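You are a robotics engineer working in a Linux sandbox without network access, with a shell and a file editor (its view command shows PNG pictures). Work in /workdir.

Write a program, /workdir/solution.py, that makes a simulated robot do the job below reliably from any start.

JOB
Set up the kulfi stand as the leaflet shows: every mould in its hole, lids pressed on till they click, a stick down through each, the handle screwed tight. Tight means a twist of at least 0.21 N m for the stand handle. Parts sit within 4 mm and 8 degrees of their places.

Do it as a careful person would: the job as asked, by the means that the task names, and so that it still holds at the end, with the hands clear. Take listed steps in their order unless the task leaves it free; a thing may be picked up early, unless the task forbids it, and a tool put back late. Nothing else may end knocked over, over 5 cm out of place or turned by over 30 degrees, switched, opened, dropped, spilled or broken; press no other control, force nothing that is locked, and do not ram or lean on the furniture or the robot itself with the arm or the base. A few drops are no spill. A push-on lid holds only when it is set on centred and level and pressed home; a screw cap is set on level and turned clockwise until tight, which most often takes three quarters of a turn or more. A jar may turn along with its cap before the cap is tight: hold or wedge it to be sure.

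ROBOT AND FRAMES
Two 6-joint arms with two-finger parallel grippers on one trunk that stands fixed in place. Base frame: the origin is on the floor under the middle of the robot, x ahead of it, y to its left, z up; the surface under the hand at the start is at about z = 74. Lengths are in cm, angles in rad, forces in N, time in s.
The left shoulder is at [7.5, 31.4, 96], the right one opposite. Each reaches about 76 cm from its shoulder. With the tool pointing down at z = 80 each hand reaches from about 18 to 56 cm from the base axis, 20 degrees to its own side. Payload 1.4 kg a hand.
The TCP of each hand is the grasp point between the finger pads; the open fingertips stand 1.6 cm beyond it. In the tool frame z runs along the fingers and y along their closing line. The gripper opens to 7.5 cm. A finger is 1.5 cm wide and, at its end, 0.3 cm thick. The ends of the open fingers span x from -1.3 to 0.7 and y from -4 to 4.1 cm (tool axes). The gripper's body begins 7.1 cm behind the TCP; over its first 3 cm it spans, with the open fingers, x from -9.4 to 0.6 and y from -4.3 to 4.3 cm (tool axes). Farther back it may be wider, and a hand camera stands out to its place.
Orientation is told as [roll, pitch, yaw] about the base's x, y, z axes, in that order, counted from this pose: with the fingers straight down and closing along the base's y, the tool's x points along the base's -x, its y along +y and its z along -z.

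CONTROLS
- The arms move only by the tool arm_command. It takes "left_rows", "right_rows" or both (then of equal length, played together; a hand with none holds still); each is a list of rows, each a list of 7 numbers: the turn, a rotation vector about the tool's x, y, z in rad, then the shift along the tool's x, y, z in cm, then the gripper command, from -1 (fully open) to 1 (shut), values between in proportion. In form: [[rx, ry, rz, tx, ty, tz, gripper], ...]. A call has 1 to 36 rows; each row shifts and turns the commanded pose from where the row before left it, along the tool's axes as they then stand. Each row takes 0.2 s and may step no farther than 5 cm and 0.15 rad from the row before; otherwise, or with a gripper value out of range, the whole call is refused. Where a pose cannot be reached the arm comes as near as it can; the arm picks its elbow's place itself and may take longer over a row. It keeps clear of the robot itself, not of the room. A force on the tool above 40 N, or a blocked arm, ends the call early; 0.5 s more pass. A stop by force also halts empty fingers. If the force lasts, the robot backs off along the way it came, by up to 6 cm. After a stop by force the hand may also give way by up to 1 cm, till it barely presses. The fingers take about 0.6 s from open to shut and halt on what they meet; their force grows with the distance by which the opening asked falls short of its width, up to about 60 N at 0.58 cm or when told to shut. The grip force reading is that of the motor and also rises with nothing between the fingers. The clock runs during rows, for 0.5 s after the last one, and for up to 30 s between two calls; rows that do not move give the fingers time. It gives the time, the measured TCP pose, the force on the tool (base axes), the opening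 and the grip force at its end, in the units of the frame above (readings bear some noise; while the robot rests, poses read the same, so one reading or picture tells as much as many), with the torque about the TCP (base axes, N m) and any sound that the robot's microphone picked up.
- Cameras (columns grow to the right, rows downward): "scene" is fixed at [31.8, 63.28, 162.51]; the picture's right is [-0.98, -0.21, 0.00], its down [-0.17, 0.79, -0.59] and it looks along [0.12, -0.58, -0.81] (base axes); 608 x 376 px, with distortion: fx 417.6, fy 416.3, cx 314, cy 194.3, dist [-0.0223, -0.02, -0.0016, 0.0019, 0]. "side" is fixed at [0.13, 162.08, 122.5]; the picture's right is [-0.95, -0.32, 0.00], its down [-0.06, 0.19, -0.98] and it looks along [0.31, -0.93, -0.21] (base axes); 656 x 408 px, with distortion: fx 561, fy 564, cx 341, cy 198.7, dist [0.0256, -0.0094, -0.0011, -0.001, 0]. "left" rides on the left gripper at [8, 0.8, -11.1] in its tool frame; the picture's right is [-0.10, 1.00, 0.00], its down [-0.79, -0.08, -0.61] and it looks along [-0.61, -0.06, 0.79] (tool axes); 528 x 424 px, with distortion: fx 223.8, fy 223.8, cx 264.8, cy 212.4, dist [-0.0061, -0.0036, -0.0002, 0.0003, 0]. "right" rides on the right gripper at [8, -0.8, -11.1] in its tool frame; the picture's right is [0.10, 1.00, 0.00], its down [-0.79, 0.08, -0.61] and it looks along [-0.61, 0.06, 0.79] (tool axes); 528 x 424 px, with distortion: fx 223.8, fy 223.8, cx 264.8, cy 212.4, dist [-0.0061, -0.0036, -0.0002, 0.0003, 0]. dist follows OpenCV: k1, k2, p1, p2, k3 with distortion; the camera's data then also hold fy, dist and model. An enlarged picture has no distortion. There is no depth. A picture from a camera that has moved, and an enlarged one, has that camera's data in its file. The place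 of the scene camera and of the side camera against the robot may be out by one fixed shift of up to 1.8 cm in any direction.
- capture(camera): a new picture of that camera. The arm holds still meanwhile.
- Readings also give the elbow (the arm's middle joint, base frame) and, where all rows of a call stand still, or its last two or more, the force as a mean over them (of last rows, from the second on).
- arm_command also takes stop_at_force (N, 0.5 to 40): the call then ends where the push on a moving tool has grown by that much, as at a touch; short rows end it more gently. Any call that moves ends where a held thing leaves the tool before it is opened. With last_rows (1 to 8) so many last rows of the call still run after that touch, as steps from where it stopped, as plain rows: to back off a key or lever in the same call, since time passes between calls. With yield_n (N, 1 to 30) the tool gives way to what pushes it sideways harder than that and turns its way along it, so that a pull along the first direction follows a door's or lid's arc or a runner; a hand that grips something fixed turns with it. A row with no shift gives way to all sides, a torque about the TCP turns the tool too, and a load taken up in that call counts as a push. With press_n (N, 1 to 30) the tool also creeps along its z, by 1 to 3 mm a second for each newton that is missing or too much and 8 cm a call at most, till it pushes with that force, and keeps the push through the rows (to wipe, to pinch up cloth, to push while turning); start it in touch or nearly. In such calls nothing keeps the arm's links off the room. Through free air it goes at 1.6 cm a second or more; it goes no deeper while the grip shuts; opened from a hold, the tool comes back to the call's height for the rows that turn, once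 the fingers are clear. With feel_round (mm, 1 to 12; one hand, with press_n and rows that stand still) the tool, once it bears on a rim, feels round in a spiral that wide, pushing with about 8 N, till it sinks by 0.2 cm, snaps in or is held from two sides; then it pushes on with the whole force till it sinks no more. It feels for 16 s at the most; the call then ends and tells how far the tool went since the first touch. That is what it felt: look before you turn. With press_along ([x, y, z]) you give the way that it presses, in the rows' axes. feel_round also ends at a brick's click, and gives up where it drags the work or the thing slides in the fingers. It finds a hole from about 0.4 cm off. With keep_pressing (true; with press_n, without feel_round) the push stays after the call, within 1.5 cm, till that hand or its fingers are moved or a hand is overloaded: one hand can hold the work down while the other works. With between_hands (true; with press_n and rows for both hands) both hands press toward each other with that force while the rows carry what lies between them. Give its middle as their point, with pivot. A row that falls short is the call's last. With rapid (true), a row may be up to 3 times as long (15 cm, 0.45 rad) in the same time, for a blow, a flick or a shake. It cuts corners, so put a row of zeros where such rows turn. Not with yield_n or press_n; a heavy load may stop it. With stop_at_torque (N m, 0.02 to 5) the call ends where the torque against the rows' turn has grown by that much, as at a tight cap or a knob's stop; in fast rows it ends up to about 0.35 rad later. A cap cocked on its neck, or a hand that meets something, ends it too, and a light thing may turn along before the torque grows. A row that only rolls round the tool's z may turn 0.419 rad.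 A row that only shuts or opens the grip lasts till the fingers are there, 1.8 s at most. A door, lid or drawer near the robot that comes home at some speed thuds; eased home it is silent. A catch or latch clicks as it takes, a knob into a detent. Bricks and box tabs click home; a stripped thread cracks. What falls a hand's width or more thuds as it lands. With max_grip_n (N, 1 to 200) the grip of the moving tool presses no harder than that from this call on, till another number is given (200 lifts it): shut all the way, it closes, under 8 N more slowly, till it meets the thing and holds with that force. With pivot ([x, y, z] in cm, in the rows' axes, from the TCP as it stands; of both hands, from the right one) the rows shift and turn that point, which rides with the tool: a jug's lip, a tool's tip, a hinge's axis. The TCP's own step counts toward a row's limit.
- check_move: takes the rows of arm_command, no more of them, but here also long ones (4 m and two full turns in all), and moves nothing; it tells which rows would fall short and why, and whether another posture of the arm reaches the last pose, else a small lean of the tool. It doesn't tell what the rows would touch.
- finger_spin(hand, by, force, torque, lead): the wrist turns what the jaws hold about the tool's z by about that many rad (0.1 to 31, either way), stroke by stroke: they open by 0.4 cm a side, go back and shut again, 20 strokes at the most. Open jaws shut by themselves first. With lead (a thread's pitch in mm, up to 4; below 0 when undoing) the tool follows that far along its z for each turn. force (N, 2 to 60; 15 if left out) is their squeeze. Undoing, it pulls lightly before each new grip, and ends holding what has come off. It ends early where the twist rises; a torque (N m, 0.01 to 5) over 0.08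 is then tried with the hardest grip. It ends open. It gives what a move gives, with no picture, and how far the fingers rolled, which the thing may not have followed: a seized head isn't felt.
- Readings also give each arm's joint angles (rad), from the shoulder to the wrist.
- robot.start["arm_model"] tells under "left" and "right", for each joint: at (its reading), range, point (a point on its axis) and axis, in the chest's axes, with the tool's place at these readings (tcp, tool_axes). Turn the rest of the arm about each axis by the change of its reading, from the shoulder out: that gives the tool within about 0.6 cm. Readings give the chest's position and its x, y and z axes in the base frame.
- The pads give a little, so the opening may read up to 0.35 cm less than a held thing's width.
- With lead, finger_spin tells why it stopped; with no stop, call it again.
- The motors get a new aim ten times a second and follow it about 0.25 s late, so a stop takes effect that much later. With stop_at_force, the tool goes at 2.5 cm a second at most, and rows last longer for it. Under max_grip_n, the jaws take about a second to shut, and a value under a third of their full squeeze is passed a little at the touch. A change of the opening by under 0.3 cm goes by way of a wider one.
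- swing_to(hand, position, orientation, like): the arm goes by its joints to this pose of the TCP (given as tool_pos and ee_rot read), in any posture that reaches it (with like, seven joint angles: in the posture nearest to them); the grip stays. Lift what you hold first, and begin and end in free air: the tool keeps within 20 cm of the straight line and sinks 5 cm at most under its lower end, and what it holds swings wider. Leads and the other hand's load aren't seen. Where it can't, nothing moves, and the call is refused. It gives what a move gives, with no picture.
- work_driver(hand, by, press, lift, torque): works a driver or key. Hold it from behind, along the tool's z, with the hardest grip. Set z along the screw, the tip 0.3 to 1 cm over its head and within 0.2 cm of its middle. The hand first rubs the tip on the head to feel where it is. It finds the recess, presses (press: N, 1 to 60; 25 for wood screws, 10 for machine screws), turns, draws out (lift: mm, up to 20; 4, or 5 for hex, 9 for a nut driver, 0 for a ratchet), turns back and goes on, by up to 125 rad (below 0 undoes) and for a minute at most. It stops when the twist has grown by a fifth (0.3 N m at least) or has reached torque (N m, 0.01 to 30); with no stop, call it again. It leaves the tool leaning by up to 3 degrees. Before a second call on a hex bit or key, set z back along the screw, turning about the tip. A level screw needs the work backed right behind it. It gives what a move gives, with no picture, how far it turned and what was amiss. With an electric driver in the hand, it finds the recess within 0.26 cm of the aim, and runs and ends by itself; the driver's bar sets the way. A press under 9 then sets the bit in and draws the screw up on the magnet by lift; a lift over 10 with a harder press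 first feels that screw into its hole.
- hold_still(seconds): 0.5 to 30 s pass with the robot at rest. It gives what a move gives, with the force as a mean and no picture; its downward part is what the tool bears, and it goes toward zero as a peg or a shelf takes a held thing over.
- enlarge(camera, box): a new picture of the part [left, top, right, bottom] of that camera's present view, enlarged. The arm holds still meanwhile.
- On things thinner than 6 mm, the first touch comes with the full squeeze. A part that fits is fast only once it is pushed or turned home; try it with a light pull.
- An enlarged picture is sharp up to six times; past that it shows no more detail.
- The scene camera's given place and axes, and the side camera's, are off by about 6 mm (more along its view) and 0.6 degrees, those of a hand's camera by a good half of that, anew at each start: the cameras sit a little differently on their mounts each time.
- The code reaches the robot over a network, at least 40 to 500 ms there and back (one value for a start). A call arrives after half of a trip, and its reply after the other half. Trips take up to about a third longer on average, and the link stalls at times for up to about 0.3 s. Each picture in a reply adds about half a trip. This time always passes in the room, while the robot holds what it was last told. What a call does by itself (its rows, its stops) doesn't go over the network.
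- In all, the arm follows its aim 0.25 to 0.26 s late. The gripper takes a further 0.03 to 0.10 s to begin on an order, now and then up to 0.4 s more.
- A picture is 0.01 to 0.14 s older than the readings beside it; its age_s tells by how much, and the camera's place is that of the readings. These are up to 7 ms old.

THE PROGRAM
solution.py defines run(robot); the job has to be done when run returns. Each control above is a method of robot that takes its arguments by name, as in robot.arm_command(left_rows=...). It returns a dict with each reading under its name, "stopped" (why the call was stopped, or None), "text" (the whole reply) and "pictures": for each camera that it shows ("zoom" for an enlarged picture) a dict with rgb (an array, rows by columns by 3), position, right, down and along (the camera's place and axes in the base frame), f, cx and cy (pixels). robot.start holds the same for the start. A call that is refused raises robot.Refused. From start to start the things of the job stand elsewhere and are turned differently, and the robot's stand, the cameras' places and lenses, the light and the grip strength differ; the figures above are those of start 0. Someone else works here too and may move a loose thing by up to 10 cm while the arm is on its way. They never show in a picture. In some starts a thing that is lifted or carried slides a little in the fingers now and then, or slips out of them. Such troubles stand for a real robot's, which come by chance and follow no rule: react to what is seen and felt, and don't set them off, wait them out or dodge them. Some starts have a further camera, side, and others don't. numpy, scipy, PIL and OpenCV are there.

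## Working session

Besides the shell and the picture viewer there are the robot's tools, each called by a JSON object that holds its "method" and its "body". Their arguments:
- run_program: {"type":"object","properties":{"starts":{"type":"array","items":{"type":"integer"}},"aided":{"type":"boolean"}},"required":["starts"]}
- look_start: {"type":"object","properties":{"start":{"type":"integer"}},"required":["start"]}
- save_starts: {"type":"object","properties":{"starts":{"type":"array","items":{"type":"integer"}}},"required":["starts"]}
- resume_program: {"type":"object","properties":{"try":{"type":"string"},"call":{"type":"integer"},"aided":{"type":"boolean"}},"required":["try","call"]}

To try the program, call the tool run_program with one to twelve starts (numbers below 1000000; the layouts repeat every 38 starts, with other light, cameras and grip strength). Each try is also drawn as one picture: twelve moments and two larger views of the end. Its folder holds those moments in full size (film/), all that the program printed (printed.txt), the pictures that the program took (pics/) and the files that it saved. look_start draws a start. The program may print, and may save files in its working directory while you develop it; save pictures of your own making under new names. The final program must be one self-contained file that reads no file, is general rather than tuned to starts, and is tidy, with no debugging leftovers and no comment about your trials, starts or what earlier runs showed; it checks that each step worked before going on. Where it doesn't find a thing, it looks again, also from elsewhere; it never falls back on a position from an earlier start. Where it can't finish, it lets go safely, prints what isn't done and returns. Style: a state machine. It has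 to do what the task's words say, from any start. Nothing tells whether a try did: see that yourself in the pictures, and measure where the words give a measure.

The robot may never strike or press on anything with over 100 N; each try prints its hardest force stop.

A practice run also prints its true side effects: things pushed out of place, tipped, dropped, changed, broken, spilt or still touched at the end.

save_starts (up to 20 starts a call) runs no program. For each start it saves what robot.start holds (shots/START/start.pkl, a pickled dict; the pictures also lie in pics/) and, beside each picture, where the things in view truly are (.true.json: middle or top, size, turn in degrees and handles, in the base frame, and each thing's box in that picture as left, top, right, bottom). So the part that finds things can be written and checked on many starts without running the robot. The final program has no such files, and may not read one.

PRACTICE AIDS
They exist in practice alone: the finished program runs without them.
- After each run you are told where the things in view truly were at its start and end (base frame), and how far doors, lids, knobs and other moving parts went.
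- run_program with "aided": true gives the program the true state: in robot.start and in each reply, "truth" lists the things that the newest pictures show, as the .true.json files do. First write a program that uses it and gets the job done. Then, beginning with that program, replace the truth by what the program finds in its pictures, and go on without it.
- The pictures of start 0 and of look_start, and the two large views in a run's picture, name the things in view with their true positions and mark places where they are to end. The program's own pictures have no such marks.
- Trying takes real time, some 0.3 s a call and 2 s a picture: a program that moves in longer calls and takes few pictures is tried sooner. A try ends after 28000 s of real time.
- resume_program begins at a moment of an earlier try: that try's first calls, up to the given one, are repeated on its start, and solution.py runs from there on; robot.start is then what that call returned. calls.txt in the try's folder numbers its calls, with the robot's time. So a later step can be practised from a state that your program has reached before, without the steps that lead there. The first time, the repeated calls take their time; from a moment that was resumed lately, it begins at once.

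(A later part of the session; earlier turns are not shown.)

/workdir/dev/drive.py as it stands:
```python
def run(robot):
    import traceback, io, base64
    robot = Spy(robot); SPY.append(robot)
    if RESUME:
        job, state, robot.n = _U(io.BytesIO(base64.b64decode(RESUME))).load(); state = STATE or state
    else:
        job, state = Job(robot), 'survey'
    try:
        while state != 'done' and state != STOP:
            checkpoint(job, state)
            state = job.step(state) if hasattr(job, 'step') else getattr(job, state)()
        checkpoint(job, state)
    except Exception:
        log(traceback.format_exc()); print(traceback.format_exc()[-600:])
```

```bash
cd /workdir && cat src/a_basics.py src/b_shapes.py src/c_view.py src/d_hand.py
```

```text
"""Sets up the kulfi stand: plate, moulds, lids, sticks, handle.

The outlines of the parts are fitted to the hand cameras' pictures. The same fit
finds how far each arm truly is from its readings. A state machine goes through
the leaflet's steps and checks each before the next. Lengths in cm, angles in rad.
"""
from collections import namedtuple

import cv2
import numpy as np
from scipy.spatial import ConvexHull
from scipy.spatial.transform import Rotation

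UP = np.array([0.0, 0.0, 1.0])
TOOL_DOWN = np.diag([-1.0, 1.0, -1.0])
TABLE = 74.0


class Trouble(Exception):
    """A step did not work out."""


class StandMoved(Trouble):
    """The stand does not show where it was."""


class Slip(Trouble):
    """A load has left the fingers."""


# ---------------------------------------------------------------- geometry

def unit(v):
    return v / np.maximum(np.linalg.norm(v, axis=-1, keepdims=True), 1e-9)


def length(v):
    return float(np.linalg.norm(v))


def flat(v):
    return np.asarray(v, float) * [1, 1, 0]


def at_height(point, z):
    return np.array([point[0], point[1], z])


def heading(angle):
    return np.stack([np.cos(angle), np.sin(angle), 0 * angle], -1)


def bearing(v):
    return float(np.arctan2(v[1], v[0]))


def turn_by(vector):
    return cv2.Rodrigues(np.asarray(vector, float))[0]


def turn_of(matrix):
    return Rotation.from_matrix(matrix).as_rotvec()


def turn_onto(a, b):
    """The shortest turn that takes direction a to direction b."""
    axis = np.cross(a, b)
    return turn_by(unit(axis) * np.arctan2(length(axis), np.dot(a, b)))


def grid(*axes):
    return np.stack(np.meshgrid(*axes, indexing="ij"), -1).reshape(-1, len(axes))


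class Pose:
    def __init__(self, p=(0, 0, 0), R=None):
        self.p = np.array(p, float)
        self.R = np.eye(3) if R is None else np.array(R, float)

    def __matmul__(self, other):
        return Pose(self.p + self.R @ other.p, self.R @ other.R)

    def inverse(self):
        return Pose(-self.R.T @ self.p, self.R.T)

    def carry(self, points):
        return np.asarray(points, float) @ self.R.T + self.p

    def local(self, points):
        return (np.asarray(points, float) - self.p) @ self.R

    def moved(self, shift, turn=(0, 0, 0)):
        return Pose(self.p + shift, turn_by(turn) @ self.R)

    def turned(self, turn, pivot):
        R = turn_by(turn)
        return Pose(pivot + R @ (self.p - pivot), R @ self.R)

    def gap_to(self, other):
        return np.r_[other.p - self.p, turn_of(other.R @ self.R.T)]

    @property
    def axis(self):
        return self.R[:, 2]

    @property
    def tilt(self):
        return float(np.arccos(np.clip(self.R[2, 2], -1, 1)))


# ---------------------------------------------------------------- the parts' shapes

# How an edge looks, in the channels grey, green and warm: inside minus outside.
BRIGHT, DARK, GREEN, WARM, ANY = np.array(
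    [[1, 0, 0], [-1, 0, 0], [0, 1, 0], [0, 0, 1], [0, 0, 0]], np.float32)

TRAY_HEIGHT = 1.2
RIM_RADIUS, COLLAR_TOP, STUD_TOP, DISH_FLOOR = 8.6, 5.3, 8.2, 0.3
PLATE_TOP, HUB_RADIUS, HUB_TOP, HOLE_CIRCLE, HOLE_RADIUS = 0.16, 1.2, 1.6, 6.0, 1.98
MOULD_FOOT, MOULD_RADIUS, MOULD_FLOOR, MOULD_TOP = 1.35, 2.2, 0.2, 8.8
LID_RADIUS, LID_SEAT, LID_DECK, TUBE_RADIUS, LID_TOP = 2.5, 1.0, 1.2, 0.7, 2.0
STICK_RADIUS, STICK_TOP = 0.275, 13.0
THREAD_START, KNOB_RADIUS, KNOB_FOOT, HANDLE_TOP = 0.57, 1.5, 7.8, 9.6
TRAY_SIZES = {"wide tray": 15.5, "narrow tray": 13.06}
RACK, RACK_AT = (1.52, 12.1, 2.95), (9.55, 0, TRAY_HEIGHT)
HOLES = HOLE_CIRCLE * heading(np.arange(6) * np.pi / 3)
OPEN = 7.5


def spread(span, step, least=3):
    count = int(np.clip(span / step, least, 160))
    return (np.arange(count) + 0.5) / count


class Edge:
    """trace(eye, step) gives points on the edge, its direction and its outward side."""

    def __init__(self, look, weight):
        self.look, self.weight = look, weight


class Ring(Edge):
    def __init__(self, z, radius, look, weight=1.0, half=None, centre=(0, 0, 0)):
        super().__init__(look, weight)
        self.centre, self.radius, self.half = at_height(centre, z), radius, half

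    def trace(self, eye, step):
        out = heading(2 * np.pi * spread(2 * np.pi * self.radius, step, 12))
        points = self.centre + self.radius * out
        facing = np.sum(out * (eye - points), 1)
        keep = {None: facing == facing, "far": facing < 0, "near": facing > 0}[self.half]
        return points[keep], np.cross(UP, out[keep]), out[keep]


class Flanks(Edge):
    def __init__(self, z0, z1, r0, r1, look, weight=1.0):
        super().__init__(look, weight)
        self.z0, self.z1, self.r0, self.slope = z0, z1, r0, (r1 - r0) / (z1 - z0)

    def trace(self, eye, step):
        cosine = (self.r0 + self.slope * (eye[2] - self.z0)) / max(length(eye[:2]), 1e-6)
        if abs(cosine) > 0.95:
            return (np.zeros((0, 3)),) * 3
        span = self.z1 - self.z0
        rise = span * spread(span * length(eye[:2]) / length(eye), step, 2)
        out = heading(bearing(eye) + np.repeat([-1, 1], len(rise)) * np.arccos(cosine))
        rise = np.tile(rise, 2)[:, None]
        return out * (self.r0 + self.slope * rise) + UP * (self.z0 + rise), unit(out * self.slope + UP), out


class Line(Edge):
    def __init__(self, a, b, out, look, weight=1.0, half=None):
        super().__init__(look, weight)
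        self.a, self.b, self.out, self.half = np.array(a, float), np.array(b, float), np.array(out, float), half

    def trace(self, eye, step):
        if self.half and (self.out @ (eye - self.a) > 0) != (self.half == "near"):
            return (np.zeros((0, 3)),) * 3
        points = self.a + spread(length(self.b - self.a), step)[:, None] * (self.b - self.a)
        return points, np.tile(unit(self.b - self.a), (len(points), 1)), np.tile(self.out, (len(points), 1))


def box_edges(hx, hy, height, look, weight, near_weight, centre=(0, 0, 0)):
    edges = []
    for out, reach, width in (((1, 0, 0), hx, hy), ((-1, 0, 0), hx, hy), ((0, 1, 0), hy, hx), ((0, -1, 0), hy, hx)):
        middle, along = np.multiply(out, reach) + centre, np.cross(UP, out) * (width - 0.4)
        edges.append(Line(middle - along + UP * height, middle + along + UP * height, out, look, weight, "far"))
        edges.append(Line(middle - along, middle + along, out, look, near_weight, "near"))
    return edges


def drum(z0, z1, r0, r1=None):
    rim = heading(np.arange(16) * np.pi / 8)
    return np.r_[rim * r0 + UP * z0, rim * (r1 or r0) + UP * z1]


def block(xs, ys, zs):
    return grid(xs, ys, zs).astype(float)


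class Shape:
    """Edges to look for, and convex solids that hide what lies behind them."""

    def __init__(self, edges=(), solids=()):
        self.edges, self.solids = list(edges), list(solids)
        self.faces = [np.unique(ConvexHull(s).equations.round(5), axis=0) for s in self.solids]
        corners = np.concatenate(self.solids) if self.solids else np.zeros((1, 3))
        self.middle, self.top = (corners.min(0) + corners.max(0)) / 2, corners[:, 2].max()
        self.reach = float(np.linalg.norm(corners - self.middle, axis=1).max())


def finger_shape(side):
    """One finger, from the middle of its tip's inner edge, in tool axes."""
    tip = [(0.55, 0, 0), (-0.5, 0, 0), (0.6, 0.25, 0), (-0.5, 0.25, 0)]
    knee = [(0.9, 0, -3.0), (-3.2, 0.1, -3.0), (0.9, 0.68, -3.0), (-3.2, 0.68, -3.0)]
    root = [(1.15, 0.3, -8.2), (-9.4, 0.3, -8.2), (1.15, 2.7, -8.2), (-9.4, 2.7, -8.2)]
    return Shape(solids=[np.array(a + b) * [1, side, 1] for a, b in ((tip, knee), (knee, root))])


def open_jaws_shape():
    outer = [(0.79, 0.154, -0.113), (0.883, 0.63, -3.076), (1.041, 1.888, -6.387)]
    inner = [(0.492, 0.008, 0.0), (-0.492, 0.006, 0.0), (-1.747, 0.002, -1.44), (-4.028, 0.15, -4.031)]
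    edges = []
    for side in (-1, 1):
        for corners, out in ((outer, side), (inner, -side)):
            corners = (np.array(corners) + [0, OPEN / 2, 0]) * [1, side, 1]
            edges += [Line(a, b, (0, out, 0), DARK) for a, b in zip(corners, corners[1:])]
        edges.append(Line((0.58, side * (OPEN / 2 + 0.02), 0), (0.58, side * (OPEN / 2 + 0.1), 0), UP, DARK, 4.0))
    return Shape(edges)


def mould_radius(z):
    return MOULD_FOOT + (MOULD_RADIUS - MOULD_FOOT) * z / MOULD_TOP


def tray_edges(kind):
    return box_edges(TRAY_SIZES[kind], TRAY_SIZES[kind], 1.0, DARK, 0.6, 0.2)


SHAPES = {
    "stand": Shape(
        [Ring(0.9, 8.5, ANY, 0.15, "far"), Ring(0.9, 8.5, ANY, 0.15, "near"),
         Flanks(0.7, 4.6, 0.7, 0.7, ANY), Ring(COLLAR_TOP, 1.5, ANY, 0.5),
         Flanks(COLLAR_TOP + 0.2, STUD_TOP - 0.2, 0.4, 0.4, ANY), Ring(STUD_TOP, 0.36, ANY, 0.5, "far")],
        [drum(0, 4.8, 0.7), drum(4.8, COLLAR_TOP, 1.5), drum(COLLAR_TOP, STUD_TOP, 0.4)]),
    "plate": Shape(
        [Ring(PLATE_TOP, RIM_RADIUS, ANY, 1.0, "far"), Ring(PLATE_TOP / 2, RIM_RADIUS, ANY, 0.5, "near"),
         Ring(HUB_TOP, 0.44, DARK), Flanks(0.3, HUB_TOP - 0.1, HUB_RADIUS, HUB_RADIUS, ANY, 0.5)]
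        + [Ring(PLATE_TOP, HOLE_RADIUS, ANY, 1.0, "near", hole) for hole in HOLES]
        + [Ring(PLATE_TOP / 2, HOLE_RADIUS, ANY, 0.5, "far", hole) for hole in HOLES],
        [drum(0, PLATE_TOP, RIM_RADIUS), drum(PLATE_TOP, HUB_TOP, HUB_RADIUS)]),
    "mould": Shape(
        [Ring(MOULD_TOP, MOULD_RADIUS - 0.02, ANY),
         Flanks(0.3, 8.5, mould_radius(0.3), mould_radius(8.5), ANY), Ring(0.05, MOULD_FOOT, ANY, 0.3, "near")],
        [drum(0, MOULD_TOP, MOULD_FOOT, MOULD_RADIUS)]),
    "lid": Shape(
        [Ring(LID_DECK - 0.03, LID_RADIUS, GREEN, 1.0, "far"), Ring(0, LID_RADIUS, GREEN, 1.0, "near"),
         Flanks(0.1, LID_DECK - 0.1, LID_RADIUS, LID_RADIUS, GREEN), Ring(LID_TOP, 0.45, DARK, 0.5)],
        [drum(0, LID_DECK, LID_RADIUS), drum(LID_DECK, LID_TOP, TUBE_RADIUS)]),
    "stick": Shape(
        [Flanks(0.15, STICK_TOP - 0.15, STICK_RADIUS, STICK_RADIUS, WARM),
         Ring(STICK_TOP, STICK_RADIUS - 0.03, WARM, 1.0, "far"), Ring(0, STICK_RADIUS - 0.03, WARM, 1.0, "near")],
        [drum(0, STICK_TOP, STICK_RADIUS)]),
    "handle": Shape(
        [Flanks(0.1, 1.6, 1.0, 1.0, ANY), Ring(0, 1.0, ANY, 0.5, "near"), Flanks(2.6, KNOB_FOOT, 0.48, 0.48, ANY),
         Flanks(KNOB_FOOT + 0.3, HANDLE_TOP - 0.3, 1.45, 1.45, DARK, 0.7),
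         Ring(HANDLE_TOP, 1.4, DARK, 0.7, "far"), Ring(KNOB_FOOT, 1.4, DARK, 0.5, "near")],
        [drum(0, 1.9, 1.0), drum(1.9, KNOB_FOOT, 0.48), drum(KNOB_FOOT, HANDLE_TOP, KNOB_RADIUS)]),
    "wide tray": Shape(tray_edges("wide tray")),
    "narrow tray": Shape(
        tray_edges("narrow tray")[2:] + box_edges(*RACK, WARM, 0.5, 0.2, RACK_AT),
        [block((-RACK[0], RACK[0]), np.linspace(-RACK[1], RACK[1], 9), (0, RACK[2])) + RACK_AT]),
    "finger-": finger_shape(-1),
    "finger+": finger_shape(1),
    "palm": Shape(solids=[block((-9.4, 1.2), (-4.6, 4.6), (-22, -7.9))]),
    "open jaws": open_jaws_shape(),
}


Traits = namedtuple("Traits", "count radius spins")
TRAITS = {
    "wide tray": Traits(1, 0.0, np.radians([-12, -6, 0, 6, 12])),
    "narrow tray": Traits(1, 0.0, np.radians([-12, -6, 0, 6, 12])),
    "stand": Traits(1, RIM_RADIUS, [0.0]),
    "plate": Traits(1, RIM_RADIUS, np.radians(np.arange(0, 60, 10))),
    "mould": Traits(6, MOULD_RADIUS, [0.0]),
    "lid": Traits(6, LID_RADIUS, [0.0]),
    "stick": Traits(6, STICK_RADIUS, [0.0]),
    "handle": Traits(1, KNOB_RADIUS, [0.0]),
}


class Body:
    """A thing whose pose is known; the origin is the middle of its foot."""

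    def __init__(self, kind, pose):
        self.kind, self.shape, self.pose = kind, SHAPES[kind], pose
        self.holder = None
        self.in_hand = None
        self.mouth = None
        self.slot = None
        self.support = 0.0
        self.shown = 0

    @property
    def p(self):
        return self.pose.p

    def point(self, z):
        return self.pose.carry(UP * z)

    def box(self, margin=0.0):
        """Points that enclose it."""
        reach = TRAITS[self.kind].radius + margin
        return self.pose.carry(drum(-margin, self.shape.top + margin, reach))

    def nudge(self, change):
        self.pose = self.pose.moved(change[:3], change[3:])


# ---------------------------------------------------------------- pictures

Marks = namedtuple("Marks", "points uv normal look weight owner")


class View:
    """A picture with its camera."""

    def __init__(self, picture, eye):
        self.eye = eye
        self.rgb = np.ascontiguousarray(picture["rgb"])
        self.size = np.array(self.rgb.shape[1::-1])
        axes = np.array([picture["right"], picture["down"], picture["along"]]).T
        self.pose = Pose(picture["position"], Rotation.from_matrix(axes).as_matrix())
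        self.f = np.array([picture["f"], picture.get("fy", picture["f"])])
        self.c = np.array([picture["cx"], picture["cy"]])
        self.dist = np.array(picture.get("dist", np.zeros(5)), float)
        r, g, b = cv2.GaussianBlur(self.rgb.astype(np.float32), (0, 0), 0.6).transpose(2, 0, 1)
        self.channels = np.dstack([0.3 * r + 0.59 * g + 0.11 * b, 1.5 * g - 0.75 * (r + b), r - b])
        self.slopes = {}

    def pixels(self, points):
        X = self.pose.local(points)
        z = np.maximum(X[..., 2], 0.5)
        x, y = X[..., 0] / z, X[..., 1] / z
        k1, k2, p1, p2, k3 = self.dist
        r2 = np.minimum(x * x + y * y, 3.0)
        g = 1 + r2 * (k1 + r2 * (k2 + r2 * k3))
        return np.stack([x * g + 2 * p1 * x * y + p2 * (r2 + 2 * x * x),
                         y * g + 2 * p2 * x * y + p1 * (r2 + 2 * y * y)], -1) * self.f + self.c

    def inside(self, uv):
        return np.all((uv > 3) & (uv < self.size - 4), -1)

    def per_cm(self, points):
        return self.f[0] / np.maximum(self.pose.local(points)[..., 2], 5.0)

    @staticmethod
    def sample(image, uv):
        spots = uv.reshape(-1, 2).astype(np.float32)
        padded = np.r_[spots, np.zeros((256 - len(spots) % 256, 2), np.float32)].reshape(-1, 256, 2)
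        values = cv2.remap(image, padded, None, cv2.INTER_LINEAR, borderMode=cv2.BORDER_REPLICATE)
        return values.reshape(-1, 3)[:len(spots)].reshape(*uv.shape[:-1], 3)

    def hidden(self, points, owner, blockers):
        """Which points lie behind a solid of one of the blockers."""
        hidden = np.zeros(len(points), bool)
        sight = unit(points - self.pose.p)
        for body in blockers:
            middle = body.pose.carry(body.shape.middle) - self.pose.p
            near = np.flatnonzero(middle @ middle - (sight @ middle) ** 2 < (body.shape.reach + 0.3) ** 2)
            if not len(near):
                continue
            start = body.pose.local(points[near])
            way = body.pose.local(self.pose.p) - start
            own = np.array([owner[i] is body for i in near])
            margin = np.where(own, -0.04, 0.08)[:, None]
            skip = np.where(own, 0.0, 0.3 / np.linalg.norm(way, axis=1))
            for faces in body.shape.faces:
                closing = way @ faces[:, :3].T + 1e-9
                t = (margin - start @ faces[:, :3].T - faces[:, 3]) / closing
                enter = np.maximum(np.where(closing < 0, t, -np.inf).max(1), skip)
                hidden[near] |= enter < np.minimum(np.where(closing > 0, t, np.inf).min(1), 1.0)
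        return hidden

    def marks(self, bodies, blockers, spacing=4.0, crop=True):
        """Points on the bodies' edges that this picture should show."""
        rows = []
        for body in bodies:
            eye = body.pose.local(self.pose.p)
            step = spacing / self.per_cm(body.pose.carry(body.shape.middle))
            for edge in body.shape.edges:
                points, along, out = edge.trace(eye, step)
                count = len(points)
                rows.append((body.pose.carry(points), along @ body.pose.R.T, out @ body.pose.R.T,
                             np.tile(edge.look, (count, 1)), np.full(count, edge.weight), np.full(count, body)))
        points, along, out, look, weight, owner = (np.concatenate(column) for column in zip(*rows))
        uv = self.pixels(points)
        keep = np.flatnonzero((self.inside(uv) | (not crop)) & (self.pose.local(points)[:, 2] > 3))
        keep = keep[~self.hidden(points[keep], owner[keep], blockers)]
        points, uv = points[keep], uv[keep]
        normal = unit(self.pixels(points + 0.01 * along[keep]) - uv)[:, ::-1] * [-1, 1]
        normal *= np.where(np.sum(normal * (self.pixels(points + 0.01 * out[keep]) - uv), 1) < 0, -1, 1)[:, None]
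        return Marks(points, uv, normal, look[keep], weight[keep], owner[keep])

    @staticmethod
    def contrast(slope, look):
        """The part of a slope in three channels that counts for an edge of this look."""
        either = np.sqrt(slope ** 2 @ np.float32([1.0, 0.3, 0.3]))
        return np.where(look.any(-1), np.sum(slope * look, -1), either)

    def offsets(self, marks, reach):
        """How far the nearest fitting edge lies from each mark, in pixels, and how clear it is."""
        span = np.ceil(reach.max()) + 1.5
        steps = np.arange(-span, span + 0.1, 0.5)
        spots = marks.uv[:, None] + steps[:, None] * marks.normal[:, None]
        along = 1.3 * marks.normal[:, None, ::-1] * [-1, 1]
        profile = sum(self.sample(self.channels, spots + k * along) for k in (-1, 0, 1)) / 3
        slope = self.contrast((profile[:, :-4] - profile[:, 4:]) / 2, marks.look[:, None])
        before, here, after, steps = slope[:, :-2], slope[:, 1:-1], slope[:, 2:], steps[3:-3]
        peak = (here >= before) & (here > after) & (here > 1) & (np.abs(steps) <= reach[:, None])
        merit = np.where(peak, np.sqrt(np.abs(here)) * np.exp(-(steps / reach[:, None]) ** 2), 0)
        best = np.arange(len(merit)), merit.argmax(1)
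        a, b, c = before[best], here[best], after[best]
        offset = steps[best[1]] + 0.25 * (a - c) / np.minimum(a - 2 * b + c, -1e-3)
        found = merit[best] > 0
        return np.where(found, offset, 0), np.where(found, np.clip((b - 1) / 4, 0, 1), 0)

    def agreement(self, marks, uv, blur):
        """From -1 to 1: how well the picture at uv has the marks' edges."""
        if blur not in self.slopes:
            smooth = cv2.GaussianBlur(self.channels, (0, 0), blur)
            self.slopes[blur] = [cv2.Sobel(smooth, cv2.CV_32F, *d) * (-blur / 8) for d in ((1, 0), (0, 1))]
        du, dv = (self.sample(slope, uv) for slope in self.slopes[blur])
        nu, nv = marks.normal[:, :1].astype(np.float32), marks.normal[:, 1:].astype(np.float32)
        across = self.contrast(du * nu + dv * nv, marks.look)
        along = self.contrast(dv * nu - du * nv, marks.look) ** 2
        keyed = marks.look.any(-1)
        return (across * np.abs(across) - np.where(keyed, 0, along)) / (across ** 2 + along + np.where(keyed, 20, 4))

    def rate(self, bodies, shifts, blockers, blur):
        """How well the picture would bear these bodies out after each of the shifts."""
        marks = self.marks(bodies, bodies, spacing=3 * blur, crop=False)
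        if len(marks.uv) < 4:
            return np.zeros(len(shifts))
        rates = np.stack([self.pixels(marks.points + e) - self.pixels(marks.points - e) for e in np.eye(3) / 2])
        uv = marks.uv + np.tensordot(shifts, rates, 1)
        weight = marks.weight * self.inside(uv) * ~self.hidden(marks.points, marks.owner, blockers)
        return np.sum(weight * self.agreement(marks, uv, blur), 1) / np.maximum(weight.sum(1), 0.6 * marks.weight.sum())
# ---------------------------------------------------------------- arms

class Hand:
    """One arm. Its frame lies between the fingertips, with the tool's axes.

    errors: joint zeros (6), sag (3), foot shift (3) and lean (2), camera shift (3) and
    turn (3), and a remainder (6) that holds only near the present pose.
    """
    JOINTS = [0, 1, 3, 4, 5, 6]
    STIFFNESS = np.array([80.0, 78.0, 85.0, 13.0, 10.0, 10.0])
    DOUBT = np.r_[0.008, 0.012, 0.008, 0.05, 0.025, 0.04, [0.012] * 3, 1.2, 0.7, 0.5, [0.012] * 2,
                  [0.35] * 3, [0.006] * 3, [0.06] * 3, [0.0025] * 3]

    def __init__(self, robot, side):
        self.robot, self.side, self.partner = robot, side, None
        start = robot.start
        model = start["arm_model"][side]
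        chest = Pose(start["chest position"], np.array(start["chest axes"]).T)
        self.q0 = np.array(model["at"])[self.JOINTS]
        self.limits = np.array(model["range"])[self.JOINTS]
        self.hinges = chest.carry(np.array(model["point"])[self.JOINTS])
        self.axes = unit(np.array(model["axis"])[self.JOINTS] @ chest.R.T)
        self.tool0 = chest @ Pose(model["tcp"], Rotation.from_matrix(np.array(model["tool_axes"]).T).as_matrix())
        self.foot = self.hinges[0]
        self.errors, self.slot = np.zeros(len(self.DOUBT)), None
        self.q, self.load, self.opening, self.travelled = self.q0, None, OPEN, 0.0
        self.note(start)
        self.command, self.lead, self.held_width, self.sounds = self.reading, np.zeros(6), 0.0, []
        self.lens = View(start["pictures"][side], self)
        self.mount = self.reading.inverse() @ self.lens.pose
        self.tips = self.mount.inverse() @ Pose(UP * 1.6)

    # -- kinematics

    def forward(self, q):
        """The tool's pose as the motors would read it, and its change with each joint."""
        link, axes, hinges = Pose(), [], []
        for axis, hinge, angle in zip(self.axes, self.hinges, q - self.q0):
            axes.append(link.R @ axis)
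            hinges.append(link.carry(hinge))
            link = link @ Pose().turned(axis * angle, hinge)
        tool = link @ self.tool0
        return tool, np.r_[np.cross(axes, tool.p - np.array(hinges)).T, np.array(axes).T]

    def camera(self, q=None):
        """The camera's true pose, and its change with each of the errors."""
        q, e = self.q if q is None else q, self.errors
        levers = self.forward(q)[1][2, 1:4] / 30
        tool, joints = self.forward(q + e[:6] + np.r_[0, e[6:9] * levers, 0, 0])
        tool = tool.turned(np.r_[e[12:14], 0], self.foot).moved(e[9:12])
        camera = (tool @ Pose(e[14:17], turn_by(e[17:20])) @ self.mount).moved(e[20:23], e[23:26])

        def turns(axes, pivot):
            return np.r_[np.cross(axes.T, camera.p - pivot).T, axes]

        joints = turns(joints[3:], tool.p) + np.r_[joints[:3], np.zeros((3, 6))]
        return camera, np.c_[joints, joints[:, 1:4] * levers, np.eye(6)[:, :3], turns(np.eye(3)[:, :2], self.foot),
                             np.r_[tool.R, np.zeros((3, 3))], turns(tool.R, tool.p), np.eye(6)]

    def frame(self, q=None):
        return self.camera(q)[0] @ self.tips

    def solve(self, goal, pose_at, q=None):
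        """Joint angles at which pose_at gives the goal, and what is left over."""
        q = (self.q if q is None else q).copy()
        scale = np.r_[1, 1, 1, 20, 20, 20]
        for _ in range(40):
            gap = pose_at(q).gap_to(goal) * scale
            if length(gap) < 0.004:
                break
            J = self.forward(q)[1] * scale[:, None]
            step = np.linalg.solve(J.T @ J + 0.1 * np.eye(6), J.T @ gap)
            q += step * min(1.0, 0.3 / np.abs(step).max())
        return q, length(gap)

    def joints_for(self, frame):
        """Joint angles that put the fingertips at this frame; None if the arm has no room for it."""
        seed = np.array([(bearing(frame.p - self.foot)) * self.axes[0, 2], 0.6, 1.2, 1.0, np.pi / 2, 0.0])
        q, left_over = self.solve(frame, self.frame, seed)
        low, high = self.limits[:, 0] + 0.04, self.limits[:, 1] - 0.04
        low[1:3] = -0.45, 0.6
        return q if left_over < 0.05 and np.all((q > low) & (q < high)) else None

    def reaches(self, *frames):
        return all(self.joints_for(frame) is not None for frame in frames)

    def stance(self, point, pitch, turn=0.0):
        """Fingertips at a point, leaning out by pitch, turned from the arm's own heading by turn."""
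        azimuth = bearing(np.asarray(point) - self.foot) + turn
        return Pose(point, turn_by(UP * azimuth) @ turn_by([0, -pitch, 0]) @ TOOL_DOWN)

    def bodies(self):
        frame = self.frame()
        return [Body("palm", frame)] + [
            Body(name, frame @ Pose([0, side * self.width / 2, 0])) for name, side in (("finger-", -1), ("finger+", 1))]

    # -- readings

    def note(self, reply):
        turn = Rotation.from_euler("xyz", reply[self.side + "_ee_rot"]).as_matrix()
        self.q = np.array(reply[self.side + "_joint angles"])[self.JOINTS]
        self.read(Pose(reply[self.side + "_tool_pos"], turn @ TOOL_DOWN))
        self.width = reply[self.side + "_gripper_width"]
        self.force = np.array(reply[self.side + "_contact_force"])
        self.torque = np.array(reply[self.side + "_ft_torque"])
        self.reply = reply

    def read(self, tool):
        self.reading = tool
        self.q = self.solve(tool, lambda q: self.forward(q)[0])[0]
        if self.load:
            self.load.pose = self.frame() @ self.load.in_hand

    def picture(self, points=None, most=6.0):
        """A picture; with points, enlarged to the part that shows them."""
        if points is None:
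            picture = self.robot.capture(camera=self.side)["pictures"][self.side]
        else:
            self.lens.pose = self.camera()[0]
            uv, size = self.lens.pixels(np.asarray(points)), self.lens.size
            half = size / 2 * np.clip((np.ptp(uv, axis=0) / size).max(), 1 / most, 1.0)
            middle = np.clip((uv.min(0) + uv.max(0)) / 2, half, size - half)
            box = [int(v) for v in np.r_[np.ceil(middle - half), np.floor(middle + half)]]
            picture = self.robot.enlarge(camera=self.side, box=box)["pictures"]["zoom"]
        view = View(picture, self)
        self.read(view.pose @ self.mount.inverse())
        return view

    # -- motion

    def rows_to(self, tools, step, turn, pause):
        """Rows along straight lines through these poses, each with the pose that it ends at."""
        here = self.command
        for tool, stride in zip(tools, np.broadcast_to(step, len(tools))):
            gap = here.gap_to(tool)
            count = int(max(np.ceil(length(gap[:3]) / stride), np.ceil(length(gap[3:]) / turn), 1))
            self.travelled += length(gap[:3]) + 20 * length(gap[3:])
            for _ in range(count):
                row = np.r_[gap[3:] @ here.R, gap[:3] @ here.R] / count
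                here = here.moved(gap[:3] / count, gap[3:] / count)
                yield row, here
            yield from [(np.zeros(6), here)] * pause

    def play(self, tools, step=3.0, turn=0.12, pause=0, rest=0, **options):
        """Commands the tool through these poses, as the motors read them."""
        grip = float(np.clip(1 - 2 * self.opening / OPEN, -1, 1))
        plan = list(self.rows_to(tools, step, turn, pause))
        plan += [(np.zeros(6), plan[-1][1] if plan else self.command)] * rest
        for first in range(0, len(plan), 36):
            rows, poses = zip(*plan[first:first + 36])
            reply = self.robot.arm_command(**{self.side + "_rows": [[*map(float, row), grip] for row in rows]}, **options)
            cut_short = reply["stopped"] or "out of reach" in reply["text"]
            self.take_in(reply, None if cut_short or "press_n" in options else poses[-1])
            if cut_short:
                break
        return reply

    def take_in(self, reply, command=None):
        self.note(reply)
        self.partner.note(reply)
        self.command = command or self.reading
        self.sounds += [line for line in reply["text"].splitlines() if line.startswith("heard")]
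        if self.load and self.width < 0.9 * self.held_width - 0.2:
            log('   SLIP', self.load.kind, self.load.p, self.width, self.held_width)
            raise Slip(f"the {self.load.kind} slipped out of the {self.side} hand")

    def joints(self, frame):
        q = self.joints_for(frame)
        if q is None:
            raise Trouble(f"the {self.side} hand cannot reach {frame.p.round(1)}")
        return q

    def tool_at(self, q):
        return self.forward(q + self.lead)[0]

    def go(self, *frames, **options):
        return self.play([self.tool_at(self.joints(frame)) for frame in frames], **options)

    def settle(self, frame, within, point=(0, 0, 0), via=(), step=1.0):
        """Leads the soft joints until a point of the hand is where the frame has it; gives what is left."""
        q = self.joints(frame)
        way = [self.joints(corner) for corner in via]
        for _ in range(7):
            self.play([self.tool_at(corner) for corner in (*way, q)], step=step)
            way, miss = [], frame.carry(point) - self.frame().carry(point)
            log('     settle', miss, self.lead * 1000)
            if length(miss[:2]) < within and abs(miss[2]) < max(within, 0.15) or length(miss) > 2.5:
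                break
            self.lead = np.clip(self.lead + 0.65 * (q - self.q), -0.04, 0.04)
        return length(miss)

    def roll(self, angle, pace, **options):
        """Turns the wrist alone; clockwise from above while the fingers point down."""
        halves = [self.command @ Pose(R=turn_by(UP * angle * share)) for share in (0.5, 1.0)]
        return self.play(halves, turn=pace, **options)

    def press(self, q, newtons):
        """Aims past the joint angles q by just what the soft joints need to push straight down."""
        levers = self.forward(q)[1][2] / 100
        self.play([self.forward(q - newtons * levers / self.STIFFNESS)[0]], step=0.6, turn=0.04, rest=1)

    def grip(self, opening, force=None):
        self.opening = opening
        self.play([], rest=2, **({"max_grip_n": force} if force else {}))
```

```bash
cd /workdir && cat src/e_world.py src/f_eyes.py
```

```text
# ---------------------------------------------------------------- what stands where

class World:
    """The things' poses and the arms' errors, with their joint uncertainty."""

    def __init__(self, hands):
        self.hands, self.bodies = hands, []
        self.cov = np.zeros((0, 0))
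        for hand in hands:
            self.enrol(hand, Hand.DOUBT)

    def enrol(self, member, doubt):
        size = len(self.cov)
        member.slot = np.arange(size, size + len(doubt))
        self.cov = np.pad(self.cov, (0, len(doubt)))
        self.forget(member.slot, doubt)

    def forget(self, slot, doubt):
        self.cov[slot, :] = self.cov[:, slot] = 0
        self.cov[slot, slot] = np.square(doubt)

    def add(self, body, doubt):
        self.bodies.append(body)
        self.enrol(body, doubt)
        return body

    def snapshot(self):
        return (self.cov.copy(), [hand.errors.copy() for hand in self.hands],
                [(body, body.pose, body.in_hand) for body in self.bodies])

    def restore(self, snapshot):
        cov, errors, bodies = snapshot
        self.cov, self.bodies = cov.copy(), [body for body, _, _ in bodies]
        for body, pose, in_hand in bodies:
            body.pose, body.in_hand = pose, in_hand
        for hand, error in zip(self.hands, errors):
            hand.errors = error.copy()
            hand.read(hand.reading)

    def loosen(self, bodies, shift=0.0, spin=0.0, lean=0.0, rise=0.0, pivot=None):
        """Allows that these bodies have moved, all as one."""
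        pivot = bodies[0].p if pivot is None else pivot
        effect = np.zeros((len(self.cov), 6))
        for body in bodies:
            effect[body.slot] = np.eye(6)
            effect[body.slot[:3], 3:] = np.cross(np.eye(3), body.p - pivot).T
        effect *= [shift, shift, rise, lean, lean, spin]
        self.cov += effect @ effect.T

    def of_kind(self, kind):
        return [body for body in self.bodies if body.kind == kind]

    def one(self, kind):
        return self.of_kind(kind)[0]

    def blockers(self):
        return [body for body in self.bodies if body.shape.solids] + [b for h in self.hands for b in h.bodies()]

    def floor_at(self, point):
        for tray in self.bodies:
            if tray.kind in TRAY_SIZES and np.abs(tray.pose.local(point)[:2]).max() < TRAY_SIZES[tray.kind]:
                return TABLE + TRAY_HEIGHT
        return TABLE

    def aim(self, views):
        for view in views:
            view.pose = view.eye.camera()[0]

    def pictures(self, hands, points=None):
        """New pictures; what has moved since the last ones is a little less sure."""
        for hand in self.hands:
            remainder = hand.slot[20:]
            if hand.travelled > 6:
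                hand.errors[20:] = 0
                self.forget(remainder, Hand.DOUBT[20:])
                self.cov[hand.slot, hand.slot] += (0.01 * Hand.DOUBT) ** 2
            elif hand.travelled:
                self.cov[remainder, remainder] += (0.5 * Hand.DOUBT[20:]) ** 2
            hand.travelled = 0.0
            hand.read(hand.reading)
        for body in self.bodies:
            self.cov[body.slot[:2], body.slot[:2]] += 0.004 ** 2
        return [hand.picture(points) for hand in hands]

    def correct(self, step):
        for body in self.bodies:
            body.nudge(step[body.slot])
            if body.holder:
                body.in_hand = body.holder.frame().inverse() @ body.pose
        for hand in self.hands:
            hand.errors = hand.errors + step[hand.slot]
            hand.read(hand.reading)

    def pin(self, view, body, place):
        """Takes in that the body shows on the line of sight to this place."""
        camera, effect = view.eye.camera()
        ray = place - camera.p
        across = np.eye(3)[:2] - np.outer(ray[:2] / ray[2], UP)
        H = np.zeros((2, len(self.cov)))
        H[:, body.slot[:3]] = across
        H[:, view.eye.slot] = -across @ (effect[:3] + np.cross(effect[3:].T, ray).T)
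        gain = self.cov @ H.T @ np.linalg.inv(H @ self.cov @ H.T + np.eye(2) * (0.008 * length(ray)) ** 2)
        self.cov = self.cov - gain @ H @ self.cov
        self.correct(gain @ across @ (place - body.p))

    def fit(self, views, bodies=None, rounds=(3.0, 2.0, 1.2, 0.6, 0.3, 0.0), blockers=None):
        """Brings the things and the arms' errors in line with the edges in these pictures."""
        bodies = self.bodies if bodies is None else bodies
        known, change = np.linalg.inv(self.cov), np.zeros(len(self.cov))
        for sigmas in rounds:
            cameras = {hand: hand.camera() for hand in self.hands}
            self.aim(views)
            solids = self.blockers() if blockers is None else blockers
            seen, pull = np.zeros_like(known), np.zeros(len(known))
            for view in views:
                marks = view.marks(bodies, solids)
                if not len(marks.uv):
                    continue
                J = self.sensitivity(view, marks, cameras)
                grain = 0.5 + 0.015 * view.per_cm(marks.points)
                reach = np.clip(sigmas * np.sqrt(np.sum(J @ self.cov * J, 1)), 3 * grain, 24)
                offset, clarity = view.offsets(marks, reach)
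                weight = marks.weight * clarity / (1 + (3 * offset / reach) ** 2) / (reach / 1.5) ** 2
                seen += J.T @ (J * weight[:, None])
                pull += J.T @ (weight * offset)
            step = np.linalg.solve(known + seen, pull - known @ change)
            change += step
            self.correct(step)
        self.cov = np.linalg.inv(known + seen)
        self.cov = (self.cov + self.cov.T) / 2
        self.judge(views, bodies)

    def follow(self, views, body, pivot, leeways, enough):
        """Fits the pictures, and lets this body stray ever farther until they bear it out."""
        before, results = self.snapshot(), []
        for leeway in leeways:
            self.restore(before)
            self.loosen([body], shift=leeway, rise=leeway, lean=0.2 * leeway, pivot=pivot)
            self.fit(views)
            results.append((body.support - 0.05 * len(results), self.snapshot()))
            if body.support > enough:
                break
        self.restore(max(results, key=lambda result: result[0])[1])
        self.judge(views, self.bodies)

    def sensitivity(self, view, marks, cameras):
        """How each mark moves across its edge with each unknown."""
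        slope = np.stack([np.sum((view.pixels(marks.points + 0.01 * e) - marks.uv) * marks.normal, 1) * 100
                          for e in np.eye(3)], 1)

        def rigid(rows, pivot):
            return np.c_[slope[rows], np.cross(marks.points[rows] - pivot, slope[rows])]

        J = np.zeros((len(slope), len(self.cov)))
        camera, effect = cameras[view.eye]
        J[:, view.eye.slot] = -rigid(slice(None), camera.p) @ effect
        for body in set(marks.owner):
            rows = np.flatnonzero(marks.owner == body)
            J[np.ix_(rows, body.slot)] = rigid(rows, body.p)
            if body.holder:
                camera, effect = cameras[body.holder]
                J[np.ix_(rows, body.holder.slot)] += rigid(rows, camera.p) @ effect
        return J

    def judge(self, views, bodies):
        """Notes for each body how much of it should show, and how well the pictures bear it out."""
        self.aim(views)
        blockers, total = self.blockers(), {body: np.zeros(2) for body in bodies}
        for view in views:
            marks = view.marks(bodies, blockers)
            if len(marks.uv):
                agreement = view.agreement(marks, marks.uv, 1.0)
                for body in set(marks.owner):
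                    rows = marks.owner == body
                    total[body] += [marks.weight[rows] @ agreement[rows], marks.weight[rows].sum()]
        for body, (agreed, weight) in total.items():
            body.support, body.shown = agreed / max(weight, 1e-6), weight

    def candidates(self, view, figure, centre, radius, spins=(0.0,), z=None, allowed=None, coarse=1.0, ignore=()):
        """Poses within radius of centre at which a figure, a list of (kind, pose), may stand; the best first."""
        self.aim([view])
        blockers = [b for b in self.blockers() if b.holder or b.kind != figure[0][0] and b not in ignore]
        steps, tile = np.arange(-5, 6) * 0.3 * coarse, 3.0 * coarse
        offsets = np.arange(-np.ceil(radius / tile), np.ceil(radius / tile) + 1) * tile
        found = []
        for middle in flat(centre) + grid(offsets, offsets, [0.0]):
            middle[2] = self.floor_at(middle) if z is None else z
            places = middle + grid(steps, steps, [0.0])
            places = places[np.linalg.norm(flat(places - centre), axis=1) <= radius]
            places = places[allowed(places)] if allowed else places
            if not len(places) or not view.inside(view.pixels(middle + figure[0][1].carry(SHAPES[figure[0][0]].middle))):
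                continue
            for spin in spins:
                pose = Pose(middle, turn_by(UP * spin))
                bodies = [Body(kind, pose @ place) for kind, place in figure]
                scores = view.rate(bodies, places - middle, blockers, 1.5 * coarse)
                found.append((float(scores.max()), Pose(places[scores.argmax()], pose.R)))
        found.sort(key=lambda item: -item[0])
        apart = []
        for score, pose in found:
            if all(length(flat(pose.p - other.p)) > 2.0 for _, other in apart):
                apart.append((score, pose))
        return apart
# ---------------------------------------------------------------- finding things

SEEN, FAINT = 0.5, 0.3
RIGHT_TRAY, LEFT_TRAY, MIDDLE = np.array([[47.0, -21.0, TABLE], [44.0, 31.0, TABLE], [50.0, 6.0, TABLE]])
LOOKOUTS = {
    "right": [((30, -23, 98), 24, 0), ((38, -14, 95), 20, -20), ((36, -30, 92), 30, 35), ((40, -8, 93), 22, 10)],
    "left": [((28, 31, 100), 24, 0), ((36, 20, 98), 25, 25), ((36, 38, 98), 32, -30), ((38, 16, 94), 22, -10)],
}


def doubt_of(kind, shift):
    lean = 0.025 if kind == "stick" else 0.002
    return [shift, shift, 0.03, lean, lean, 0.08]


def occupied(world, kind, place, but=None):
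    return any(body is not but and not body.holder and body.kind not in TRAY_SIZES
               and length(flat(body.p - place)) < max(TRAITS[kind].radius + TRAITS[body.kind].radius - 0.8, 2.0)
               for body in world.bodies)


def black_knob(view):
    """A test of places: does a black knob show above them?"""
    limit = 0.3 * np.percentile(view.channels[..., 0], 85)
    spots = UP * np.linspace(KNOB_FOOT + 0.2, HANDLE_TOP, 5)[:, None, None]
    return lambda places: np.median(view.sample(view.channels, view.pixels(places + spots))[..., 0], 0) < limit


def discover(world, view, kind, centre, radius, **options):
    """Adds the things of a kind that this picture shows and that are not known yet."""
    traits = TRAITS[kind]
    if len(world.of_kind(kind)) == traits.count:
        return
    found = world.candidates(view, [(kind, Pose())], centre, radius, traits.spins, **options)
    camera = view.pose
    for score, pose in found[:14]:
        if score < 0.35 or len(world.of_kind(kind)) == traits.count:
            break
        place = view.eye.camera()[0].carry(camera.local(pose.p))
        if traits.radius and occupied(world, kind, place):
            continue
        before = world.snapshot()
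        body = world.add(Body(kind, pose), doubt_of(kind, 20.0))
        world.pin(view, body, place)
        world.fit([view], [body])
        log('   try', kind, round(score,2), pose.p, '->', body.p, round(body.support,2), round(body.shown))
        if body.support < SEEN:
            world.restore(before)


def recognise(world, view, body, radius):
    """Ties an arm's picture to a known thing that shows within radius of where it should."""
    for score, pose in world.candidates(view, [(body.kind, Pose())], body.p, radius, z=body.p[2])[:1]:
        log('   recognise', body.kind, round(score,2), pose.p, body.p)
        if score > 0.4:
            world.pin(view, body, pose.p)


def mean_support(bodies):
    return sum(body.support * body.shown for body in bodies) / max(sum(body.shown for body in bodies), 1e-6)


def regain(world, views, group, radius):
    """Finds a group of things again that has been shifted or turned as a whole."""
    origin = Pose(group[0].p)
    figure = [(body.kind, origin.inverse() @ body.pose) for body in group]
    spins = np.radians(np.arange(-30, 30, 6)) if len(group) > 1 else [0.0]
    for score, pose in world.candidates(views[0], figure, origin.p, radius, spins, z=origin.p[2], ignore=group)[:3]:
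        before = world.snapshot()
        for body, (_, place) in zip(group, figure):
            body.pose = pose @ place
        world.loosen(group, shift=0.3, spin=0.05)
        world.fit(views)
        log('   regain', round(score, 2), pose.p, turn_of(pose.R), mean_support(group))
        if mean_support(group) > SEEN:
            return True
        world.restore(before)
    return False


def take_stock(world, view):
    """Drops the things that this picture disproves, and adds those that it shows."""
    if world.bodies:
        world.fit([view])
    for body in world.bodies:
        if body.shown > 12 and body.support < 0.25 and body.kind not in TRAY_SIZES:
            log('   ghost', body.kind, body.p, body.support, body.shown)
    world.bodies = [b for b in world.bodies if b.shown < 12 or b.support > 0.25 or b.kind in TRAY_SIZES]
    if view.eye.side == "right":
        discover(world, view, "lid", RIGHT_TRAY, 26, z=TABLE + TRAY_HEIGHT)
        discover(world, view, "plate", RIGHT_TRAY, 20, z=TABLE + TRAY_HEIGHT)
        discover(world, view, "wide tray", RIGHT_TRAY, 10, z=TABLE, coarse=2.5)
    else:
        discover(world, view, "narrow tray", LEFT_TRAY, 10, z=TABLE, coarse=2.5)
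        for tray in world.of_kind("narrow tray"):
            discover(world, view, "mould", tray.p, 15)
            discover(world, view, "stick", tray.pose.carry(RACK_AT), RACK[1] - 0.5,
                     allowed=lambda places: np.abs(tray.pose.local(places)[:, 0] - RACK_AT[0]) < 0.3)
    discover(world, view, "stand", MIDDLE, 15, z=TABLE)
    discover(world, view, "handle", RIGHT_TRAY, 24, allowed=black_knob(view))


def measure_jaws(world, view):
    """Finds where the fingertips truly are against the hand's camera."""
    hand = view.eye
    first = hand.robot.start["pictures"][hand.side]
    view = View({**first, "rgb": np.maximum(view.rgb, first["rgb"])}, hand)
    before = world.snapshot()
    jaws = world.add(Body("open jaws", hand.frame()), [0.3] * 3 + [0.006] * 3)
    jaws.holder, jaws.in_hand = hand, Pose()
    world.fit([view], [jaws], rounds=(3.0, 2.0, 1.2, 0.8, 0.5, 0.3, 0.0, 0.0), blockers=[])
    hand.tips = hand.tips @ jaws.in_hand
    log('jaws', hand.side, jaws.in_hand.p, np.degrees(turn_of(jaws.in_hand.R)), jaws.support)
    world.restore(before)


def go_near(hand, point, pitch, turn):
    """Goes to a lookout, or a little nearer or farther if the arm has no room for it."""
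    frames = [hand.stance(np.add(point, [out, 0, 0]), np.radians(pitch), np.radians(turn)) for out in (0, 2, -2, 4, -4)]
    hand.go(next(filter(hand.reaches, frames), frames[0]), step=4.0, turn=0.14, rest=2)


def survey(world, hand, first_time):
    for number, (point, pitch, turn) in enumerate(LOOKOUTS[hand.side]):
        go_near(hand, point, pitch, turn)
        view, = world.pictures([hand])
        if first_time and number == 0:
            measure_jaws(world, view)
            for stand in world.of_kind("stand"):
                recognise(world, view, stand, 9.0)
                for lid in sorted(world.of_kind("lid"), key=lambda lid: length(lid.p - stand.p)):
                    recognise(world, view, lid, 2.5)
        take_stock(world, view)
        log(hand.side, number, ' '.join('%s:%.2f' % (b.kind[:3], b.support) for b in world.bodies if b.shown > 5))
    go_near(hand, *LOOKOUTS[hand.side][0])
```

```bash
cd /workdir && cat src/g_moves.py dev/build.py dev/last.sh
```

```text
# ---------------------------------------------------------------- handling

Grasp = namedtuple("Grasp", "side height width opening release force lift")
GRASPS = {
    "stand": Grasp("left", 5.9, 0.8, 3.0, 3.0, 40, 2.6),
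    "plate": Grasp("right", 0.62, 2.4, 4.6, 4.6, 40, 3.0),
    "mould": Grasp("left", 7.3, 4.4, 6.2, 5.6, 20, 2.0),
    "lid": Grasp("right", 0.45, 5.0, 6.4, 5.8, 30, 2.0),
    "stick": Grasp("left", 11.2, 0.55, 2.4, 2.4, 20, 3.8),
    "handle": Grasp("right", 8.1, 2.9, 5.0, 5.0, 40, 2.6),
}


def finger_points(opening):
    """Points on the outside of both fingers, in the hand's frame."""
    depth, across, side = grid([0, 0.5, 1, 1.5, 2.2, 3, 4.5, 6, 8], np.linspace(0, 1, 5), [-1, 1]).T
    x = (0.6 + 0.09 * depth) * (1 - across) - (0.5 + depth) * across
    return np.c_[x, side * (opening / 2 + np.interp(depth, [0, 3, 8.2], [0.25, 0.68, 2.7])), -depth]


def clearance(world, points, ignore):
    gaps = [(body.pose.local(points) @ faces[:, :3].T + faces[:, 3]).max(1).min()
            for body in world.bodies if body not in ignore for faces in body.shape.faces]
    return min(gaps)


def roomy_stance(world, hand, point, pitch, opening, ignore, lift):
    """The stance at a point that leaves the fingers most room, within reach also when lifted."""
    options = []
    for turn in np.radians(np.arange(-50, 51, 10)):
        frame = hand.stance(point, pitch, turn)
        room = clearance(world, frame.carry(finger_points(opening)), ignore)
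        options.append((min(room, 0.8) - 0.4 * abs(turn), frame))
    for _, frame in sorted(options, key=lambda option: -option[0]):
        if hand.reaches(frame, frame.moved(UP * lift)):
            return frame
    raise Trouble(f"the {hand.side} hand cannot reach {point.round(1)}")


def least_pitch(hand, *points):
    """How far the fingers must lean out to reach all these points; None if no lean will do."""
    for pitch in np.radians(np.arange(14, 48, 3)):
        if hand.reaches(*(hand.stance(point + unit(flat(point - hand.foot)), pitch) for point in points)):
            return pitch
    return None


def skyline(world, hand, way):
    """How high the fingertips must be at these points to pass with their load."""
    reach = TRAITS[hand.load.kind].radius + 2.8 if hand.load else 0.0
    hang = hand.load.in_hand.inverse().p[2] if hand.load else 0.0
    corners = np.concatenate([body.pose.carry(solid) for body in world.bodies if body is not hand.load
                              for solid in body.shape.solids] + [np.zeros((1, 3))])
    away = np.linalg.norm(way[:, None, :2] - corners[:, :2], axis=2)
    tops = np.where(away < reach, corners[:, 2] + hang, np.where(away < 9.0, corners[:, 2], 0)).max(1)
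    return np.maximum(tops, TABLE + TRAY_HEIGHT + hang) + 1.5


def travel(world, hand, frame):
    """Goes to the frame in an arch over all that stands between."""
    here = hand.frame()
    gap, shares = here.gap_to(frame), np.linspace(0, 1, 21)
    way = here.p + shares[:, None] * gap[:3]
    levels = np.maximum(skyline(world, hand, way), way[:, 2])
    corners, i = [0], 0
    while i < len(way) - 1:
        i += 1 + np.argmax((levels[i + 1:] - levels[i]) / (shares[i + 1:] - shares[i]) + 1e-6 * shares[i + 1:])
        corners.append(i)
    frames = [Pose(at_height(way[i], levels[i]), turn_by(shares[i] * gap[3:]) @ here.R) for i in corners]
    frames = frames[int(levels[0] < here.p[2] + 0.1):] + [frame] * int(levels[-1] > frame.p[2] + 0.1)
    hand.go(*frames, rest=2, step=[2.0 if other is frame else 3.5 for other in frames], turn=0.14)


def look_from(world, hand, point, back, height, pitch, asides):
    """Puts the open hand where its camera sees this point, from the first side that it reaches."""
    hand.opening = OPEN
    for aside in np.radians(asides):
        azimuth = bearing(point - hand.foot) + aside
        place = at_height(point - back * heading(azimuth), height)
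        frame = hand.stance(place, np.radians(pitch), azimuth - bearing(place - hand.foot))
        if hand.reaches(frame):
            travel(world, hand, frame)
            return True
    return False


def frame_for(hand, R, place):
    """The hand's frame, near orientation R, that has its load upright at this place."""
    R = turn_onto(R @ hand.load.in_hand.axis, UP) @ R
    return Pose(place - R @ hand.load.in_hand.p, R)


def take_hold(world, hand, body):
    """Shuts the fingers on the body and notes how it sits in them."""
    grasp = GRASPS[body.kind]
    hand.grip(0.0, grasp.force)
    log('   grip', body.kind, hand.width, hand.reply[hand.side + '_grip_force'])
    if abs(hand.width - grasp.width + 0.1) > 0.42:
        hand.grip(grasp.opening)
        raise Trouble(f"the fingers did not close on the {body.kind} as they should")
    in_hand = hand.frame().inverse() @ body.pose
    body.in_hand = in_hand.moved([0, -in_hand.carry(UP * grasp.height)[1], 0])
    body.holder, hand.load, hand.held_width = hand, body, hand.width
    hand.read(hand.reading)
    world.forget(body.slot, [0.02] * 3 + [0.002, 0.002, 0.05])
    world.loosen([body], shift=0.12, rise=0.1, lean=0.025, pivot=hand.frame().p)


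def let_go(world, hand, level):
    """Opens the fingers and draws them clear of the load, which should stand at this height."""
    body, grasp = hand.load, GRASPS[hand.load.kind]
    body.holder = body.in_hand = hand.load = None
    hand.grip(grasp.release)
    body.pose = Pose(at_height(body.point(1.0), level), turn_onto(body.pose.axis, UP) @ body.pose.R)
    world.forget(body.slot, doubt_of(body.kind, 0.15))
    if body.kind in ("stand", "plate"):
        hand.lead = np.zeros(6)
    withdraw(hand, body.shape.top - grasp.height + 2.5)


def withdraw(hand, height):
    """Straight up, by this height or as far as the arm goes."""
    frames = [hand.frame().moved(UP * height * share) for share in (1.0, 0.8, 0.6, 0.4, 0.2)]
    hand.go(*[frame for frame in frames if hand.reaches(frame)][:1], step=1.5, rest=1)
import sys,glob,base64,re
# usage: build.py [resume=ckfile] [stop=state] [final] extra.py ...
A=sys.argv[1:]; opt=dict(a.split('=') for a in A if '=' in a); extra=[a for a in A if a.endswith('.py')]
src=''.join(open(f).read() for f in sorted(glob.glob('/workdir/src/[a-z]_*.py')))
if 'final' in A:
    src=''.join(l for l in src.splitlines(True) if not re.match(r'\s*log\(',l) and '# DEV' not in l)
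else:
    ck=base64.b64encode(open(opt['resume'],'rb').read()).decode() if 'resume' in opt else None
    src+='\n'+open('/workdir/dev/harness.py').read()+'\nRESUME=%r\nSTOP=%r\nSTATE=%r\n'%(ck,opt.get('stop'),opt.get('state'))+open('/workdir/dev/drive.py').read()
    for f in extra: src+='\n'+open('/workdir/dev/'+f).read()
open('/workdir/solution.py','w').write(src.rstrip()+'\n')
compile(src,'s','exec'); print(len(src.split('\n')),'lines')
cd /workdir/runs/; d=${2:-$(ls -d [0-9]* | tail -1)}; cd $d; echo $d; grep -vE "try |${1:-look}" log.txt | cut -c1-${W:-190}
```

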